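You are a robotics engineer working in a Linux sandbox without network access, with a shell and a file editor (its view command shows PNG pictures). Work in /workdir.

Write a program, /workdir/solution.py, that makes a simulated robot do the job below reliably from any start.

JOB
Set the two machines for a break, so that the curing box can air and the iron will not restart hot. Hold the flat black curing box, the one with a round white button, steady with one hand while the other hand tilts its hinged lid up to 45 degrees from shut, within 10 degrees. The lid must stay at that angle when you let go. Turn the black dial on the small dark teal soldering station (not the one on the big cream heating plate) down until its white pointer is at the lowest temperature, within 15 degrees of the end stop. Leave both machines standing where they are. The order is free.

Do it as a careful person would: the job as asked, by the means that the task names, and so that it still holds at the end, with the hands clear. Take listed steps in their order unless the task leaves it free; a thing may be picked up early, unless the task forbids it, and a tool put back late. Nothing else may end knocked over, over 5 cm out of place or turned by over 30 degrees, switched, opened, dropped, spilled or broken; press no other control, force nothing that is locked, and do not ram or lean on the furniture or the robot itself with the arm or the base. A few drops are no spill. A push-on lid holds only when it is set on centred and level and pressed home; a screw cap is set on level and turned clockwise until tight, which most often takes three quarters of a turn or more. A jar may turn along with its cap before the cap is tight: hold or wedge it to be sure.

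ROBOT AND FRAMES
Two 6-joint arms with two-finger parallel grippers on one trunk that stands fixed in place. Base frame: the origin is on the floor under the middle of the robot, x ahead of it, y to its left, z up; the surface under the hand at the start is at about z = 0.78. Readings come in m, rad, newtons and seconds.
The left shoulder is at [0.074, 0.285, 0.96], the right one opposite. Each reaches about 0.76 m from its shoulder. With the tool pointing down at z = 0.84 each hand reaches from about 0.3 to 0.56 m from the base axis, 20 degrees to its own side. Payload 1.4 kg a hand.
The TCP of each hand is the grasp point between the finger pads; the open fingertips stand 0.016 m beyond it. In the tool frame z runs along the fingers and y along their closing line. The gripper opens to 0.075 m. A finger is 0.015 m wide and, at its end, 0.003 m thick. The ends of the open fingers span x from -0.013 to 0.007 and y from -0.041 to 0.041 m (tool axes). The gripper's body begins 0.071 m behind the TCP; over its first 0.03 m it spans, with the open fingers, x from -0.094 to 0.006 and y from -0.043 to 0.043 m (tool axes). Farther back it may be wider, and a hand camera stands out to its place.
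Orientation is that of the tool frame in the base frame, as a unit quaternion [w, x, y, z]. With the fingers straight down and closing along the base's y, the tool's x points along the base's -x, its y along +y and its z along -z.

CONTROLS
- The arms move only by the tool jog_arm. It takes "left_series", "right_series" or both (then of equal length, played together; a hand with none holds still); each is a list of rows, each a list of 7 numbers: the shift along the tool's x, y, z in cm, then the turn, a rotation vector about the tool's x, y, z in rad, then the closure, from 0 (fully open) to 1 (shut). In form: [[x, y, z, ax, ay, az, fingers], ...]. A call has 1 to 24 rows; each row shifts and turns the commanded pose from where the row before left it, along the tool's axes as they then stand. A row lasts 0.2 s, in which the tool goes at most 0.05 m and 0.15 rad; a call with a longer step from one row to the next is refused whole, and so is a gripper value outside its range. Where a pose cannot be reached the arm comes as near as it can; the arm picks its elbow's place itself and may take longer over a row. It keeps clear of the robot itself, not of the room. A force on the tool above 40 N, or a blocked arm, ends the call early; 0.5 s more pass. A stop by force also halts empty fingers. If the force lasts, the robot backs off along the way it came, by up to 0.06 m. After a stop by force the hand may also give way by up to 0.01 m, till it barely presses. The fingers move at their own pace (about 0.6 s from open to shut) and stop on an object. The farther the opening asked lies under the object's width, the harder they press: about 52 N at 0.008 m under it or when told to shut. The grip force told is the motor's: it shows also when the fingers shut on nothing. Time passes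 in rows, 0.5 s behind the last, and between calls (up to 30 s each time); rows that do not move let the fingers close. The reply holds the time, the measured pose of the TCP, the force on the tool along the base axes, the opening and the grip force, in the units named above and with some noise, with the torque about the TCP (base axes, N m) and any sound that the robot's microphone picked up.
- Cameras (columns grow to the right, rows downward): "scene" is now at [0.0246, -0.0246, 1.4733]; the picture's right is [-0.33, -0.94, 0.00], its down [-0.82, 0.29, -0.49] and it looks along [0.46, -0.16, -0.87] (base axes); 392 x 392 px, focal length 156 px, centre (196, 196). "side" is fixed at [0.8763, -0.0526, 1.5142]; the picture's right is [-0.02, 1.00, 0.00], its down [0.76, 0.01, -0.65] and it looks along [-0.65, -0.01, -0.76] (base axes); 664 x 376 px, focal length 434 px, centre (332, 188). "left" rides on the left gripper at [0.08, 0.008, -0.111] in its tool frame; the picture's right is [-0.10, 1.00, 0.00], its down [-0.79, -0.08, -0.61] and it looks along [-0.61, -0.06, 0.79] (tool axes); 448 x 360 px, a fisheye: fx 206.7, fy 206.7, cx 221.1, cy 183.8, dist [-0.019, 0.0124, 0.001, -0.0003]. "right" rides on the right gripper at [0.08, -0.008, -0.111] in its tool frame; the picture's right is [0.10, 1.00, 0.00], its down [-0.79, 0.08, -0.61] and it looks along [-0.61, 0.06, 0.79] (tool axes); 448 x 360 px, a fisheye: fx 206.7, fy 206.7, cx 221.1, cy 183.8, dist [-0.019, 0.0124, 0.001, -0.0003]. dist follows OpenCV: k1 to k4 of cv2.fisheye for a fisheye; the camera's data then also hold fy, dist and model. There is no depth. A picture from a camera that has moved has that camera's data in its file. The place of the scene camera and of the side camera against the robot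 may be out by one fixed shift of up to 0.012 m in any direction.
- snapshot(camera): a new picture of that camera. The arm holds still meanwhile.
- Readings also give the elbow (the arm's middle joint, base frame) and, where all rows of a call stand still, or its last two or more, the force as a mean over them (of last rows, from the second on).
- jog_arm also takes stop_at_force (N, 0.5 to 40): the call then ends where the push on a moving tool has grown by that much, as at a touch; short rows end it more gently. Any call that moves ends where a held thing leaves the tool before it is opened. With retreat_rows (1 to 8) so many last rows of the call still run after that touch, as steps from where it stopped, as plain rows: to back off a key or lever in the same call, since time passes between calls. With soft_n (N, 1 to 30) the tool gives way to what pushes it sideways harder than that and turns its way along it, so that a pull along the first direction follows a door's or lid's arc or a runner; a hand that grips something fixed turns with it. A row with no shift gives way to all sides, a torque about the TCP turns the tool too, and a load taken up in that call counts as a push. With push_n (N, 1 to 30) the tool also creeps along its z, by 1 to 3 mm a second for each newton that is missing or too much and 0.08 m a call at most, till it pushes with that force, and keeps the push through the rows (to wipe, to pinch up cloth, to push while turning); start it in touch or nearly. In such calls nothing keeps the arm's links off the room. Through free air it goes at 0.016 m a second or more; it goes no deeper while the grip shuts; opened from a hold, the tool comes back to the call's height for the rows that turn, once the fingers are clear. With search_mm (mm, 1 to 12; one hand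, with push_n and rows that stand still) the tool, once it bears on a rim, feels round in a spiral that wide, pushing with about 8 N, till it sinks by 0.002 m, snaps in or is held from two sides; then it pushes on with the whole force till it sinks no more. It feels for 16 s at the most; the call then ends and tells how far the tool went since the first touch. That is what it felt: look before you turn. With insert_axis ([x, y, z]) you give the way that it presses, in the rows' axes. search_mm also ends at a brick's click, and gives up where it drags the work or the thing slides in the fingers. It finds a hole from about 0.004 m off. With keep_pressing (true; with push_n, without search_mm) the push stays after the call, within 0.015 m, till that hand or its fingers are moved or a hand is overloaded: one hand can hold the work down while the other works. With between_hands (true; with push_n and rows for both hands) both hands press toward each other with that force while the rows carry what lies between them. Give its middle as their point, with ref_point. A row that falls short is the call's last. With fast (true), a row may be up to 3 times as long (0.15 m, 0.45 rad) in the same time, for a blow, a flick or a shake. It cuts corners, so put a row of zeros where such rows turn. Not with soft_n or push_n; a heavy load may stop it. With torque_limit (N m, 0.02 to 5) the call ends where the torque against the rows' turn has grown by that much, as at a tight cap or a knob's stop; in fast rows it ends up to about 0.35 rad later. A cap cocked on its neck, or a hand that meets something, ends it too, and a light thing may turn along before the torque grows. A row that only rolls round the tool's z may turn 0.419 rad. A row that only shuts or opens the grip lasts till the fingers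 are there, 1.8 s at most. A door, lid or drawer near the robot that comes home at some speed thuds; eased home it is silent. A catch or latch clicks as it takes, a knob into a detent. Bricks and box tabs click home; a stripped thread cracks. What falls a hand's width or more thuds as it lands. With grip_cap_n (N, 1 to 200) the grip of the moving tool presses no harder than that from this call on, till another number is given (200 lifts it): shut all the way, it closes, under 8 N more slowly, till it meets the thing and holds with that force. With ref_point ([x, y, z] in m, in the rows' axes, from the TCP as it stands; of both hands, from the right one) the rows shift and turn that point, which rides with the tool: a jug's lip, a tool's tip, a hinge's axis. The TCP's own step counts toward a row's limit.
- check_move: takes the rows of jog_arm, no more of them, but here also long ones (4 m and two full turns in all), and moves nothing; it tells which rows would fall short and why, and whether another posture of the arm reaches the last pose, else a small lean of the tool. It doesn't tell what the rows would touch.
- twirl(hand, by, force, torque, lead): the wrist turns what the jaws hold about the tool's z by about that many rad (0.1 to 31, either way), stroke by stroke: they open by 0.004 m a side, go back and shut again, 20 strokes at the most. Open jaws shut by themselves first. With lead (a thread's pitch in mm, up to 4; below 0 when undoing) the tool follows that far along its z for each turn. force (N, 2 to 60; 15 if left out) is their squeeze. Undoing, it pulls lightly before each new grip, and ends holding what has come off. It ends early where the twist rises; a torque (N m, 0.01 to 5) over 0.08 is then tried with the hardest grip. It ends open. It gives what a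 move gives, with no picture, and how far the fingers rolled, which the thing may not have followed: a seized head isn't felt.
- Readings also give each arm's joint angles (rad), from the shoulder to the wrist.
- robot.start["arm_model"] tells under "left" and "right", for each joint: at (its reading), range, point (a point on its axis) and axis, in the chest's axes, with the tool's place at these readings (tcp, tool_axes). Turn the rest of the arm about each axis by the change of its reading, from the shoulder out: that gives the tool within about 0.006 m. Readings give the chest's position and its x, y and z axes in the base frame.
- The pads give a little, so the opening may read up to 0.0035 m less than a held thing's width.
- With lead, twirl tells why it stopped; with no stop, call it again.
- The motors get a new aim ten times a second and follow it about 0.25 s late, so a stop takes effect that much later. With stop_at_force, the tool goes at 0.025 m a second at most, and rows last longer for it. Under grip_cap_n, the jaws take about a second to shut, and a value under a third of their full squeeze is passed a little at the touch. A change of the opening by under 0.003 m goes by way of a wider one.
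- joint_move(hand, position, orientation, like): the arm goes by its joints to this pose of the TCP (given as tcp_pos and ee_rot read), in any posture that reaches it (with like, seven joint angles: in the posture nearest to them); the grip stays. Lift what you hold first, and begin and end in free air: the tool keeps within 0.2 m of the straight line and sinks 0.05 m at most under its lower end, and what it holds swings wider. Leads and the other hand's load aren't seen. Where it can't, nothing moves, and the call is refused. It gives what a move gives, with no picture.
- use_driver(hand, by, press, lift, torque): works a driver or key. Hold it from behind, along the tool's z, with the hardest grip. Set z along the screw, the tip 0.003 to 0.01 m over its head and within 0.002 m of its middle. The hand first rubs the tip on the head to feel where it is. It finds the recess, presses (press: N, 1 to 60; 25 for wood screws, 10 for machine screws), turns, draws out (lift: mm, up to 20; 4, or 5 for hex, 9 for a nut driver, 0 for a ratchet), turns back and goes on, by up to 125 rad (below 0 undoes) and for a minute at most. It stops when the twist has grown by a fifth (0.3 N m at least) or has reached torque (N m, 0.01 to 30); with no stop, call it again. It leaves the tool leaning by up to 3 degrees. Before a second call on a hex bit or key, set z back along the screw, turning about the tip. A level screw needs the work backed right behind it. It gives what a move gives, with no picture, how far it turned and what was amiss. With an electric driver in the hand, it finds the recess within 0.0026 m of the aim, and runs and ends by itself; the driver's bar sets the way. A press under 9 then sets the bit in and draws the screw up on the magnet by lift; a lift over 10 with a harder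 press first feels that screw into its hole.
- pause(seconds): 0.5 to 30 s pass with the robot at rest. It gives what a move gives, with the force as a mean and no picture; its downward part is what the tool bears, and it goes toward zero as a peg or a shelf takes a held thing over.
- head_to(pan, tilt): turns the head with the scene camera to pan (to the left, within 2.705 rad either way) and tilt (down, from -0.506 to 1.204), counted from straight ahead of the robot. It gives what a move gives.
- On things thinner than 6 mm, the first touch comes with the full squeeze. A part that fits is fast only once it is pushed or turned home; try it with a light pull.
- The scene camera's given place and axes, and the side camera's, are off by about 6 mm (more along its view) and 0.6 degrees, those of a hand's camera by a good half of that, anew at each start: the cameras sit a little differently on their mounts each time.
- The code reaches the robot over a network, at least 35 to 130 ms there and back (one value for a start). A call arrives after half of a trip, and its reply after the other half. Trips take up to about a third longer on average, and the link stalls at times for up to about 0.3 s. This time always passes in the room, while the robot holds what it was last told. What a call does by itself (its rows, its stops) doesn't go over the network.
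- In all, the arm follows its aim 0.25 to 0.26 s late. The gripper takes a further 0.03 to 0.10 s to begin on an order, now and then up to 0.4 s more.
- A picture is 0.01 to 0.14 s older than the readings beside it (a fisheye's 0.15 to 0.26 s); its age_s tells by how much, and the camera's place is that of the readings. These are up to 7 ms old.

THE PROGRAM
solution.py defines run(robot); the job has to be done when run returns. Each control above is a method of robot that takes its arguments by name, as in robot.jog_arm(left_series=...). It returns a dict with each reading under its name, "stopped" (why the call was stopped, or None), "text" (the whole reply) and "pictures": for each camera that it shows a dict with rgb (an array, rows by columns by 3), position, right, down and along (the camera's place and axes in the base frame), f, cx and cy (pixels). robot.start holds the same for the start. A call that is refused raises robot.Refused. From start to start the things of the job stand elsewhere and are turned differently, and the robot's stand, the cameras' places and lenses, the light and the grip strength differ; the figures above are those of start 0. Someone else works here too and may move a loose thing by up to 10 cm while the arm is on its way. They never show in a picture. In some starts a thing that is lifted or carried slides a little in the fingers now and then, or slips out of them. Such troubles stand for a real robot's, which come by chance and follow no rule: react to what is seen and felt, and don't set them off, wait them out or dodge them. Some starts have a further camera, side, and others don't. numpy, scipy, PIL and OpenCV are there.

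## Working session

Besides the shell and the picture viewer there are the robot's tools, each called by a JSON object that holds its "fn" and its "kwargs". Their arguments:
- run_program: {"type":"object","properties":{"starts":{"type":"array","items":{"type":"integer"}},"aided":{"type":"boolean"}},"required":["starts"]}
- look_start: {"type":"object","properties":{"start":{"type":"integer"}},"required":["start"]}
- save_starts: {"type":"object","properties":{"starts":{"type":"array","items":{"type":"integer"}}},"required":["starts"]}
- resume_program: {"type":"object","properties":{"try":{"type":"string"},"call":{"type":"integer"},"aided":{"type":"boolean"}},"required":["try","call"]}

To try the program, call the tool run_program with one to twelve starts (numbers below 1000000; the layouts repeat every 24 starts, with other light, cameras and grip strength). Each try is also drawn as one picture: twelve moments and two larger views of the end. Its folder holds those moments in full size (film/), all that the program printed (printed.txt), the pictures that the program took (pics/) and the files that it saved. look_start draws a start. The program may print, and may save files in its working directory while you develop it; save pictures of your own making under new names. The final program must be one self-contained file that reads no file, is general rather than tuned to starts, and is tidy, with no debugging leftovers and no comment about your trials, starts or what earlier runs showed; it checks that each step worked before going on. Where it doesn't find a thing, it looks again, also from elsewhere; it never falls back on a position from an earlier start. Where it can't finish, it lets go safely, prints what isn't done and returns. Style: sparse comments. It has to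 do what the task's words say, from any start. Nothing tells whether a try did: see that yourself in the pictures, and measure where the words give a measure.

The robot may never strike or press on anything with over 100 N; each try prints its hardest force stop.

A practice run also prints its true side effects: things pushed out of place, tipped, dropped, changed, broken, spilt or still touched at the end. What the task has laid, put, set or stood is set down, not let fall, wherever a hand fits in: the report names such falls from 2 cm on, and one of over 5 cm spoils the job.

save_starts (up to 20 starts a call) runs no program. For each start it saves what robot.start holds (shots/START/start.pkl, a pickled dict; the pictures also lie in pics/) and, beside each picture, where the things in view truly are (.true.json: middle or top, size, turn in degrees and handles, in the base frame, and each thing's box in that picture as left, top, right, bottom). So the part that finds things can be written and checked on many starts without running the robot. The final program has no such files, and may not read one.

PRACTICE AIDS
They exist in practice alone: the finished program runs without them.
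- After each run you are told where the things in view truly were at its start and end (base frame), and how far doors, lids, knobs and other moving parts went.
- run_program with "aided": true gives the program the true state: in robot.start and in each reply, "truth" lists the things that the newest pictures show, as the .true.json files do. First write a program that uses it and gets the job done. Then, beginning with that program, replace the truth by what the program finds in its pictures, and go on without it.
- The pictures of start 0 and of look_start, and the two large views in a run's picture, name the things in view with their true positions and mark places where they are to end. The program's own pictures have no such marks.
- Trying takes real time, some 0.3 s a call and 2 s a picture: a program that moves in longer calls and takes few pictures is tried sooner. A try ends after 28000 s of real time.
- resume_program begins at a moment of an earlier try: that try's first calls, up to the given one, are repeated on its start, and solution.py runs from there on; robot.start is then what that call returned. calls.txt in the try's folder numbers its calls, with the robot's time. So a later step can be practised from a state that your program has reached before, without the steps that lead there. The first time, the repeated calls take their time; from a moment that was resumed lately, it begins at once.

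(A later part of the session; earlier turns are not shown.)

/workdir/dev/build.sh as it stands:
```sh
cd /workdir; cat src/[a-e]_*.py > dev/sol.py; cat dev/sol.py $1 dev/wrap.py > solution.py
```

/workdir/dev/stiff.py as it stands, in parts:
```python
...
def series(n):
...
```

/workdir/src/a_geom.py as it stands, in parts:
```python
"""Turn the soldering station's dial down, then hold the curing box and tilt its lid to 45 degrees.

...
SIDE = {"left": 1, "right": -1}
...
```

View /workdir/runs/006_start35/film.png

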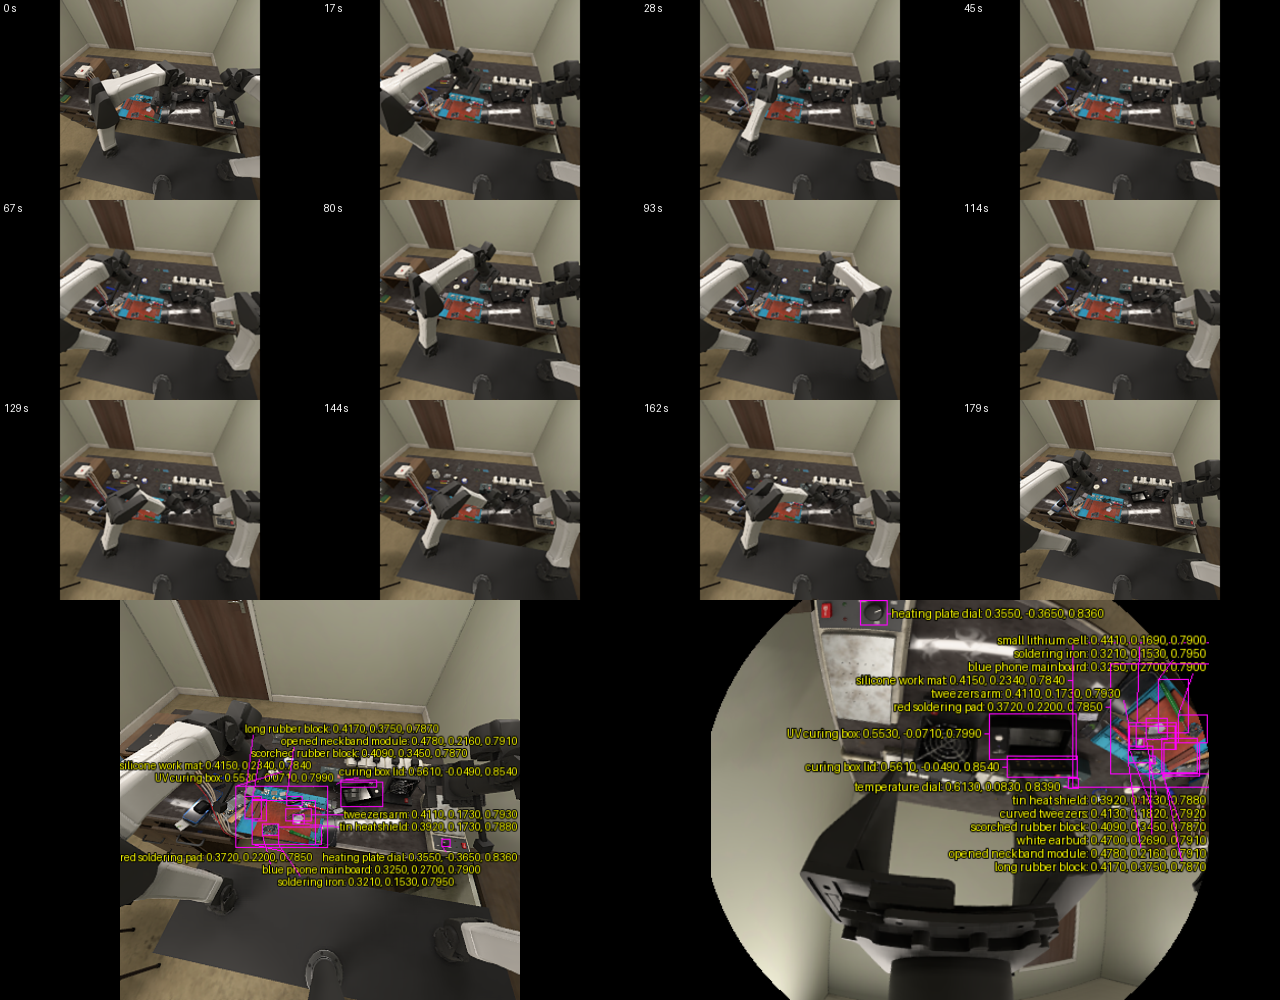

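```bash
cd /workdir && bash dev/build.sh && cd dev && cat > t2.py <<'E'
from stiff import *
for n in (27,35):
  o=series(n) if n!=27 else None
  if o is None:
    import show; rd=show.rundir; import stiff; stiff.rundir=lambda n:'/workdir/runs/006_start27'; o=series(27); stiff.rundir=rd
  for h in SIDE:
    s=[x for x in o if x[1]==h]
    for a,b in zip(s,s[1:]):
        dq=(b[4]-a[4])*1000
        if np.abs(dq).max()<120 and np.abs(b[2]).max()<.025: print(n,b[0],h[0],'dq',dq.round().astype(int),'lead',(-b[2]*1000).round().astype(int))
E
python t2.py | sed 's/  */ /g' | head -90
```

```text
27 19 l dq [ 2 -1 103 -90 -21 6] lead [ 4 3 2 -9 -8 5]
27 22 l dq [ 1 9 37 -65 0 4] lead [ 1 8 18 -16 -6 3]
27 23 l dq [ -1 -3 55 -50 -1 0] lead [ 1 -2 20 -11 -4 2]
27 24 l dq [0 0 0 0 0 0] lead [ 1 -9 19 -3 -4 3]
27 25 l dq [1 0 1 0 0 1] lead [ 1 -16 17 7 -4 2]
27 26 l dq [ 0 -1 -1 4 0 1] lead [ 1 -22 15 12 -4 2]
27 27 l dq [-1 -5 -1 16 1 0] lead [ 1 -20 7 7 -4 2]
27 30 l dq [ 8 -8 12 -13 -28 0] lead [ 2 -16 5 -1 -5 4]
27 31 l dq [ 0 3 -6 5 0 1] lead [ 2 -7 -11 4 -5 4]
27 34 l dq [ 1 -2 3 -6 3 1] lead [ 1 -5 -15 10 -8 3]
27 52 l dq [ -6 0 50 -60 5 -1] lead [-3 20 -8 4 1 -6]
27 53 l dq [ 1 -2 35 -24 -2 -1] lead [-3 8 -4 2 2 -4]
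27 54 l dq [ 1 2 -25 21 1 1] lead [-3 9 -8 7 1 -4]
27 57 l dq [ 0 12 -6 -1 -2 8] lead [-2 12 -1 -2 2 2]
27 58 l dq [ 0 4 -3 2 3 0] lead [ 0 12 4 -10 -2 3]
27 100 l dq [ -2 -5 6 -15 -2 5] lead [ -1 14 -13 13 3 -3]
27 102 l dq [ 13 -61 53 -20 2 17] lead [ 2 -6 -14 7 4 2]
27 121 l dq [ 1 4 19 -16 -3 2] lead [ -7 24 -24 13 10 -11]
27 128 l dq [ 1 9 -67 50 -2 1] lead [ -7 4 -24 20 11 -9]
27 129 l dq [ -1 -7 33 -18 2 -2] lead [ -5 -5 -19 14 9 -8]
27 132 l dq [ 0 -2 21 -23 -1 1] lead [ -5 5 -11 9 10 -7]
27 135 l dq [ 0 -25 87 -48 15 -9] lead [ -6 -3 -22 8 8 -8]
27 137 l dq [ -1 -3 54 -35 -1 2] lead [ -7 1 -21 9 8 -11]
27 144 l dq [ -1 0 34 -20 2 1] lead [ -4 6 -20 15 -4 -1]
27 148 l dq [ 1 -3 61 -53 1 -2] lead [-4 -5 -4 2 6 -7]
27 149 l dq [ 0 -1 1 0 2 1] lead [ -2 -3 -23 18 3 -7]
27 212 l dq [ 8 -2 -4 -13 3 7] lead [ -9 0 -16 -3 -11 -6]
27 64 r dq [ -4 1 -22 14 0 1] lead [-3 6 -8 10 1 -5]
27 67 r dq [ 0 98 5 -113 1 12] lead [-3 10 6 -8 2 5]
27 68 r dq [ 0 3 15 -18 -1 1] lead [ -3 12 6 -10 3 3]
27 71 r dq [-19 -1 -14 68 36 -29] lead [-6 -6 -8 7 8 -9]
27 72 r dq [ -3 -17 -24 44 2 -6] lead [ -4 -12 -12 13 7 -4]
27 73 r dq [ 0 -4 -6 9 0 0] lead [ -2 -14 -11 14 5 -3]
27 76 r dq [ 27 -2 -19 16 -18 15] lead [-1 -9 -5 3 -1 -6]
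27 77 r dq [-1 1 0 1 2 0] lead [-2 -5 -2 -7 -2 -7]
27 78 r dq [ 21 0 -7 0 -21 12] lead [ 3 10 -11 -11 -1 -1]
27 79 r dq [ 5 10 -10 -2 -13 6] lead [ 7 16 -9 -19 6 -2]
27 80 r dq [ 4 3 0 -6 -10 8] lead [ 11 18 -7 -22 10 -4]
27 83 r dq [ -1 1 3 -10 2 0] lead [ 11 18 6 -25 11 -2]
27 86 r dq [ 31 0 9 -20 -53 39] lead [ 15 16 7 -20 12 0]
27 87 r dq [ 6 -1 4 -9 -12 6] lead [ 17 18 8 -16 19 -2]
27 88 r dq [ 7 2 3 -10 -7 3] lead [ 16 19 8 -14 22 -1]
27 91 r dq [ 50 0 17 -41 -88 75] lead [14 20 3 -1 22 0]
27 94 r dq [ 38 1 6 -16 -68 57] lead [17 22 -4 10 17 4]
27 98 r dq [ 18 -98 21 33 -27 32] lead [ 2 -11 5 2 -5 2]
27 156 r dq [ -5 0 -30 19 1 -3] lead [ -8 3 -13 20 8 -6]
27 157 r dq [-5 -1 1 -1 1 0] lead [-8 1 -1 12 11 -9]
27 158 r dq [-1 0 9 0 0 -2] lead [-5 0 3 0 9 -5]
27 161 r dq [ -3 -27 0 64 4 -13] lead [ -6 -13 -10 17 3 -7]
27 162 r dq [ -5 -11 -22 35 2 -3] lead [ -5 -16 -11 18 4 -7]
27 166 r dq [ 2 39 13 -51 -3 0] lead [ 1 9 5 -8 -6 2]
27 169 r dq [ 3 -2 6 3 0 0] lead [ 1 -3 1 10 -2 1]
27 170 r dq [ 1 0 1 5 -1 1] lead [ 2 -14 -1 17 -4 2]
27 171 r dq [ 1 -15 -2 24 1 1] lead [ 3 -12 -6 13 -5 2]
27 172 r dq [ 1 0 -4 7 -2 -1] lead [ 1 -14 -13 19 -3 3]
27 173 r dq [-1 -5 -7 12 1 -1] lead [ 1 -11 -14 17 -3 3]
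27 176 r dq [ 19 1 -39 20 -12 10] lead [ 2 4 -10 16 -4 0]
27 177 r dq [ 1 13 5 -22 -1 2] lead [ 2 12 3 -1 -4 -1]
27 178 r dq [ 0 11 15 -23 0 -1] lead [ 2 10 3 -2 -4 1]
27 179 r dq [ 25 13 -25 6 -18 17] lead [ 1 9 -6 10 -5 -1]
27 180 r dq [ 0 -1 -5 10 -1 -1] lead [ 0 10 -9 8 -3 -1]
27 184 r dq [ 1 -26 -29 81 0 -1] lead [ 0 -13 -21 -21 5 0]
27 194 r dq [ -2 13 55 -73 4 -3] lead [ -4 15 3 -9 8 -10]
27 195 r dq [ -4 6 6 -10 7 -6] lead [ -6 18 1 -11 6 -8]
27 198 r dq [-10 -10 -46 79 33 2] lead [ -4 -6 -13 4 7 -4]
27 199 r dq [ 1 -24 -40 61 0 -1] lead [ -1 -7 -11 5 5 -1]
27 202 r dq [ 1 -3 -58 108 12 -8] lead [ 1 -10 -17 -3 14 -7]
27 203 r dq [ 2 0 -23 43 -2 1] lead [ 7 -14 -18 -19 10 -3]
27 204 r dq [ 6 -3 -19 26 -2 4] lead [ 6 -15 -22 -20 8 -3]
27 207 r dq [ 19 -6 -21 14 -27 1] lead [ 5 -16 -19 -16 13 -5]
27 210 r dq [-56 -87 102 -44 56 -40] lead [-3 -6 -1 -1 7 -8]
35 22 l dq [ 4 4 69 -82 -13 5] lead [ 2 -14 7 -9 -5 3]
35 23 l dq [ 0 2 10 -10 -2 2] lead [ 1 -16 8 -11 -2 1]
35 26 l dq [ 1 -5 20 -20 3 -1] lead [ 1 -11 -12 9 -6 2]
35 28 l dq [ 0 2 -27 29 16 -4] lead [ -2 1 -10 11 11 -3]
35 84 l dq [ 20 82 -82 33 -27 -16] lead [ 5 10 -8 11 -6 -4]
35 85 l dq [ 7 0 -8 15 -5 -1] lead [ 5 9 -7 6 -6 2]
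35 88 l dq [ 1 75 0 -73 5 1] lead [ 2 14 6 -11 3 2]
35 89 l dq [ 0 4 12 -16 0 0] lead [ 3 15 6 -12 2 2]
35 92 l dq [ 33 9 1 -16 -27 10] lead [ 5 12 0 -5 -6 5]
35 93 l dq [-2 -2 -1 3 2 -1] lead [ 4 11 -6 2 -6 5]
35 94 l dq [ 25 9 -24 13 -21 13] lead [ 3 13 -11 10 -4 7]
35 97 l dq [ 0 -49 -12 87 1 8] lead [ 2 -14 -13 11 1 4]
35 98 l dq [ 0 -23 -31 79 1 -1] lead [ 2 -19 -15 -8 0 5]
35 99 l dq [ -2 -6 -20 43 2 1] lead [ 5 -20 -21 -17 -2 5]
35 111 l dq [ 6 -12 30 -14 -6 6] lead [ 3 -19 7 -7 -10 7]
35 114 l dq [ 12 -12 15 -15 -20 -5] lead [ 6 -17 5 -6 -11 -1]
35 117 l dq [ 6 -1 -2 3 -3 0] lead [ 4 -13 -4 1 -7 5]
35 120 l dq [-50 -49 45 -3 32 -31] lead [ -4 -15 4 -5 6 -1]
35 41 r dq [ -1 2 -20 9 1 0] lead [-4 5 -7 5 7 7]
```

```bash
cd /workdir && for r in 005_start0 004_start15; do sed 's/soldering station/S/; s/curing box/B/; s/array//g; s/  */ /g' runs/$r/dbg.txt | cut -c1-150 | tail -42 | head -30; grep plan_lid runs/$r/dbg.txt; echo; done; cat runs/007_start27/printed.txt | head -40
```

```text
#74 t=80.9 r n=1 [ 0.542 -0.183 0.816] err [12.8 2.1 19.9] [ 0.6 -3.6 0.4] F [-0.2, -0.3, 4.5] w 0.0001 
#75 t=81.7 r n=1 [ 0.542 -0.183 0.812] err [15.1 2.3 23.6] [ 0.7 -4.3 0.3] F [0.0, 0.1, 3.4] w 0.0001 
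 #77 SEE r B 0.46 [ 0.546 -0.112 0.822] d [ 0.2 -0.1 -0.3] [ 1.1 -0. -1.5] ang -0.0 tcp [63.7 28.1 15.5]
#78 t=86.3 l n=14 [ 0.479 -0.107 0.855] err [-1. 2.7 4.6] [-0.1 0.3 -0.4] F [-3.7, 5.0, 2.2] w 0.0001 
 #80 SEE l B 0.78 [ 0.549 -0.122 0.814] d [-15. 8.1 0.6] [-0.2 1. -0.2] ang -0.0 tcp [ -2.5 -74. 44.5]
#81 t=88.8 l n=3 [ 0.464 -0.099 0.837] err [2. 0.8 5.9] [-0.2 0.2 -0.5] F [0.7, -0.3, 2.2] w 0.0001 
#82 t=89.5 l n=1 [ 0.462 -0.1 0.832] err [2.7 0.3 7.9] [-0.4 -0.1 -0.4] F [-0.3, 1.3, 3.1] w 0.0001 
#83 t=90.3 l n=1 [ 0.461 -0.099 0.83 ] err [2.6 0.2 8.3] [-0.4 -0.1 -0.4] F [0.3, -0.3, 2.1] w 0.0001 
 #85 SEE l B 0.68 [ 0.548 -0.123 0.815] d [-1.2 -0.1 1. ] [ 0. -0.3 0.5] ang -0.0 tcp [ -6.3 -86.7 22.3]
#86 t=92.5 l n=2 [ 0.462 -0.1 0.808] err [1.5 0.5 6.4] [-0.2 0.2 -0.5] F [-0.6, 1.3, 3.0] w 0.0001 
#87 t=93.3 l n=1 [ 0.461 -0.1 0.802] err [3. 0.1 7.9] [-0.4 -0. -0.5] F [0.0, 0.7, 1.8] w 0.0001 
#88 t=94.0 l n=1 [ 0.459 -0.1 0.8 ] err [ 2.6 -0.3 7.8] [-0.4 -0. -0.5] F [0.3, 0.9, 3.2] w 0.0001 
 #90 SEE l B 0.68 [ 0.548 -0.122 0.815] d [0.7 0.2 0.2] [ 0.1 0.4 -0.1] ang 0.0 tcp [ -4.7 -88.7 -8.5]
#91 t=96.5 l n=3 [ 0.486 -0.104 0.808] err [-1.1 0.8 6.1] [-0.4 -0.2 -0.1] F [-5.1, 4.2, 3.2] w 0.0001 
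#92 t=97.3 l n=1 [ 0.487 -0.105 0.803] err [-1.7 1.2 4.3] [-0. 0.1 0. ] F [-3.7, 2.5, 1.3] w 0.0001 
 #94 SEE l B 0.69 [ 0.549 -0.12 0.816] d [1.1 2.6 0.8] [ 0. -0.1 0.5] ang 0.0 tcp [ -3.7 -65.2 -9.7]
#96 t=99.6 l n=2 [ 0.488 -0.102 0.816] err [-1.1 1. -8.2] [0.4 0.5 0.2] F [0.9, -1.0, -2.7] w 0.0001 
#97 t=100.4 l n=1 [ 0.489 -0.103 0.823] err [-2. 2.8 -8.6] [0.5 0.7 0.1] F [-0.3, 0.1, -2.2] w 0.0001 
#98 t=101.4 l n=2 [ 0.488 -0.102 0.836] err [ -2.9 3.4 -10.8] [0.8 1. 0. ] F [0.8, -1.1, -4.3] w 0.0001 
#99 t=102.2 l n=1 [ 0.491 -0.105 0.846] err [ -5.4 5.9 -16. ] [ 1.3 1.5 -0. ] F [-1.0, 0.7, -3.0] w 0.0001 
#100 t=102.9 l n=1 [ 0.493 -0.108 0.852] err [ -7.3 8.3 -19.8] [2. 2.3 0. ] F [-1.7, 0.7, -3.1] w 0.0001 
#101 t=103.7 l n=1 [ 0.495 -0.11 0.856] err [ -8.3 9.4 -21.4] [2.5 2.6 0. ] F [-2.9, 2.1, -1.8] w 0.0001 
 #103 SEE l B 0.63 [ 0.553 -0.122 0.817] d [ 3.8 -2.3 1.2] [ 1.4 0.9 -0.3] ang 6.9 tcp [ -8.1 -69.9 14.9]
#105 t=105.9 l n=1 [ 0.494 -0.103 0.854] err [ -5.5 3.5 -13.3] [ 1.7 1.8 -0. ] F [5.1, -6.1, -3.8] w 0.0001 
#106 t=106.6 l n=1 [ 0.498 -0.106 0.866] err [ -8.2 6.3 -20.1] [ 2.1 2.3 -0. ] F [-3.4, 0.7, -3.4] w 0.0001 
#107 t=107.4 l n=1 [ 0.501 -0.109 0.873] err [ -8.7 6.9 -22. ] [ 2.3 2.6 -0. ] F [-1.6, 1.2, -2.6] w 0.0001 
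#108 t=108.1 l n=1 [ 0.502 -0.105 0.87 ] err [ -7.2 3.8 -15.1] [ 2. 2.2 -0.1] F [1.8, -4.5, -0.5] w 0.0001 
#109 t=108.9 l n=1 [ 0.509 -0.108 0.883] err [ -8.2 5.8 -20.4] [ 2.1 2.3 -0.1] F [-3.4, 1.5, -2.3] w 0.0001 
#110 t=109.7 l n=1 [ 0.51 -0.11 0.889] err [ -5.8 4.2 -15.7] [ 1.4 1.6 -0.1] F [-1.7, -0.3, -3.0] w 0.0001 
#111 t=110.4 l n=1 [ 0.508 -0.109 0.886] err [ -3.2 2.5 -11.6] [1.3 1.5 0. ] F [1.9, -3.2, -0.2] w 0.0001 
   plan_lid 1.2s 

sed: can't read runs/004_start15/dbg.txt: No such file or directory
grep: runs/004_start15/dbg.txt: No such file or directory
```

```bash
cd /workdir && sed 's/soldering station/S/; s/curing box/B/; s/array//g; s/  */ /g' runs/007_start27/dbg.txt | cut -c1-150 | head -40; cat dev/e2.py dev/e3.py; tail -25 runs/004_start15/printed.txt | cut -c1-170; diff <(sed -n '/^def run/,$p' runs/007_start27/solution.py) /dev/null | head -40
```

```text
def run(robot):
    g=Rig(robot)
    b=np.array(g.truth['UV curing box']['centre']); d=np.array(g.truth['temperature dial']['centre'])
    g.go('left',[0.36,0.22,1.0],tool(-20,10))
    for off,R in (([0.08,0.0,0.075],tool(15,-15)),([0.0,-0.01,0.07],tool(70,15)),([-0.03,-0.06,0.07],tool(70,35)),([0.0,0.03,0.07],tool(110,10)),([0.0,-0.02,0.07],tool(-60,10)),([0.04,-0.04,0.07],tool(-60,0))):
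        g.go('right',b+off,R); g.snap('right')
    g.go('right',[0.36,-0.2,0.98],tool(0,0))
    g.go('right',[0.30,-0.3,1.0],tool(0,0))
    for off,R in (([-0.01,0,0.06],tool(-25,25)),([-0.03,0.02,0.05],tool(60,0)),([-0.02,0.03,0.04],tool(80,-10)),([-0.03,0.02,0.05],tool(-25,22)),([-0.05,-0.02,0.05],tool(-110,0)),([-0.04,-0.03,0.04],tool(-135,-10))):
        g.go('left',d+off,R); g.snap('left')
    g.go('left',[0.36,0.1,1.0],tool(-60,20))
    g.go('left',[0.36,0.02,1.05],tool(-90,45))
    g.go('right',[0.32,-0.15,0.95],tool(0,0)); g.snap('left'); g.snap('side')
    g.go('right',[0.32,-0.15,0.95],tool(0,0),g=1); g.snap('left'); g.snap('right')
    g.go('right',[0.36,-0.19,0.95],tool(90,0),g=1); g.snap('left'); g.snap('side')
    g.go('right',[0.36,-0.19,0.95],tool(90,0),g=0); g.snap('left')
    g.save()
def run(robot):
    rig=Rig(robot); wake_up(rig)
t=2.4 left cmd [0.36 0.22 1.  ] err mm [ 1.4  1.6 -2.9] deg [0.6 0.5 0.4] F [0.5, -0.8, 0.3] w 0.0747 []
t=4.6 right cmd [ 0.443 -0.148  0.87 ] err mm [-15.8 -19.1  16.7] deg [ 0.1 -2.7 -1.7] F [-4.5, -1.7, -0.2] w 0.0749 []
t=7.3 right cmd [ 0.363 -0.158  0.865] err mm [-16.2 -17.4  10.3] deg [-0.1 -1.6 -2.5] F [4.0, 1.4, 0.7] w 0.0749 []
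t=8.7 right cmd [ 0.333 -0.208  0.865] err mm [-17.8 -15.7  10.7] deg [-0.1 -1.4 -1.9] F [5.1, 0.3, 0.4] w 0.0749 []
t=10.9 right cmd [ 0.363 -0.118  0.865] err mm [-17.2 -17.2  11.8] deg [ 0.6 -2.  -2.1] F [-5.0, -4.9, -0.9] w 0.0749 []
t=17.2 right cmd [ 0.363 -0.168  0.865] err mm [-15.1 -12.6  10.2] deg [ 0.8 -1.9 -1.3] F [3.6, 2.3, -0.1] w 0.0749 []
t=18.5 right cmd [ 0.403 -0.188  0.865] err mm [-18.5 -18.6  12.6] deg [ 0.3 -2.5 -2.3] F [-8.1, -0.6, -0.8] w 0.0749 []
t=21.0 right cmd [ 0.36 -0.2   0.98] err mm [-22.2 -18.4   7.3] deg [ 0.1 -1.3 -2.6] F [4.8, 2.2, 0.9] w 0.0749 []
t=22.4 right cmd [ 0.3 -0.3  1. ] err mm [-23.4 -14.6   7.1] deg [ 0.1 -2.2 -2.1] F [3.7, 0.8, 2.5] w 0.0749 []
t=25.1 left cmd [0.554 0.033 0.899] err mm [1.8 1.4 0. ] deg [-0.6 -0.2 -0.3] F [9.9, -4.5, 1.3] w 0.0747 []
t=26.2 left cmd [0.534 0.053 0.889] err mm [ 17.1 -17.   12.7] deg [  6.9 -24.2 -74. ] F [6.0, -2.4, 1.8] w 0.0747 []
t=27.4 left cmd [0.544 0.063 0.879] err mm [  5.9 -27.7  22.4] deg [ 17.3 -32.5 -91.4] F [-7.1, 3.7, -0.6] w 0.0747 []
t=31.4 left cmd [0.534 0.053 0.889] err mm [ 4.4 -4.2  4.1] deg [ 17.4 -31.  -91.1] F [7.0, -5.3, -0.6] w 0.0747 []
t=33.2 left cmd [0.514 0.013 0.889] err mm [12.4 41.2 -4.6] deg [-14.9 -25.2 -37.9] F [0.4, 0.5, -1.6] w 0.0747 []
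t=34.1 left cmd [0.524 0.003 0.879] err mm [ 2.9 49.1  6.2] deg [-25.3 -13.8 -16.2] F [5.5, -1.7, -1.1] w 0.0747 []
t=37.4 left cmd [0.36 0.1  1.  ] err mm [ 28.5 126.7 -93.1] deg [-24.7 -14.7 -16.9] F [1.1, -0.7, -0.4] w 0.0747 []
t=39.0 left cmd [0.36 0.02 1.05] err mm [ -4.8 168.7 -82.4] deg [-19.9 -12.1  -9.8] F [-0.4, 0.8, -0.4] w 0.0747 []
t=40.9 right cmd [ 0.32 -0.15  0.95] err mm [-23.4 -17.6   9.6] deg [ 0.7 -1.6 -1.7] F [-4.0, -2.2, -1.5] w 0.0749 []
t=42.6 right cmd [ 0.32 -0.15  0.95] err mm [-22.  -17.8   9.3] deg [ 0.5 -1.7 -1.8] F [-1.7, -1.8, -1.2] w 0.0 []
t=46.3 right cmd [ 0.36 -0.19  0.95] err mm [-20.5 -14.   10.6] deg [ 0.3 -1.6 -1.9] F [6.4, 2.8, 2.4] w 0.0 []
t=47.8 right cmd [ 0.36 -0.19  0.95] err mm [-20.9 -14.4  10.3] deg [ 0.3 -1.6 -1.8] F [2.2, 1.2, 0.6] w 0.0745 []
1,4d0
< def run(robot):
<     for c in ("side", "scene", "left", "right"):
<         try: robot.snapshot(camera=c)
<         except Exception as e: print(c, e)sed: can't read runs/007_start27/dbg.txt: No such file or directory
```

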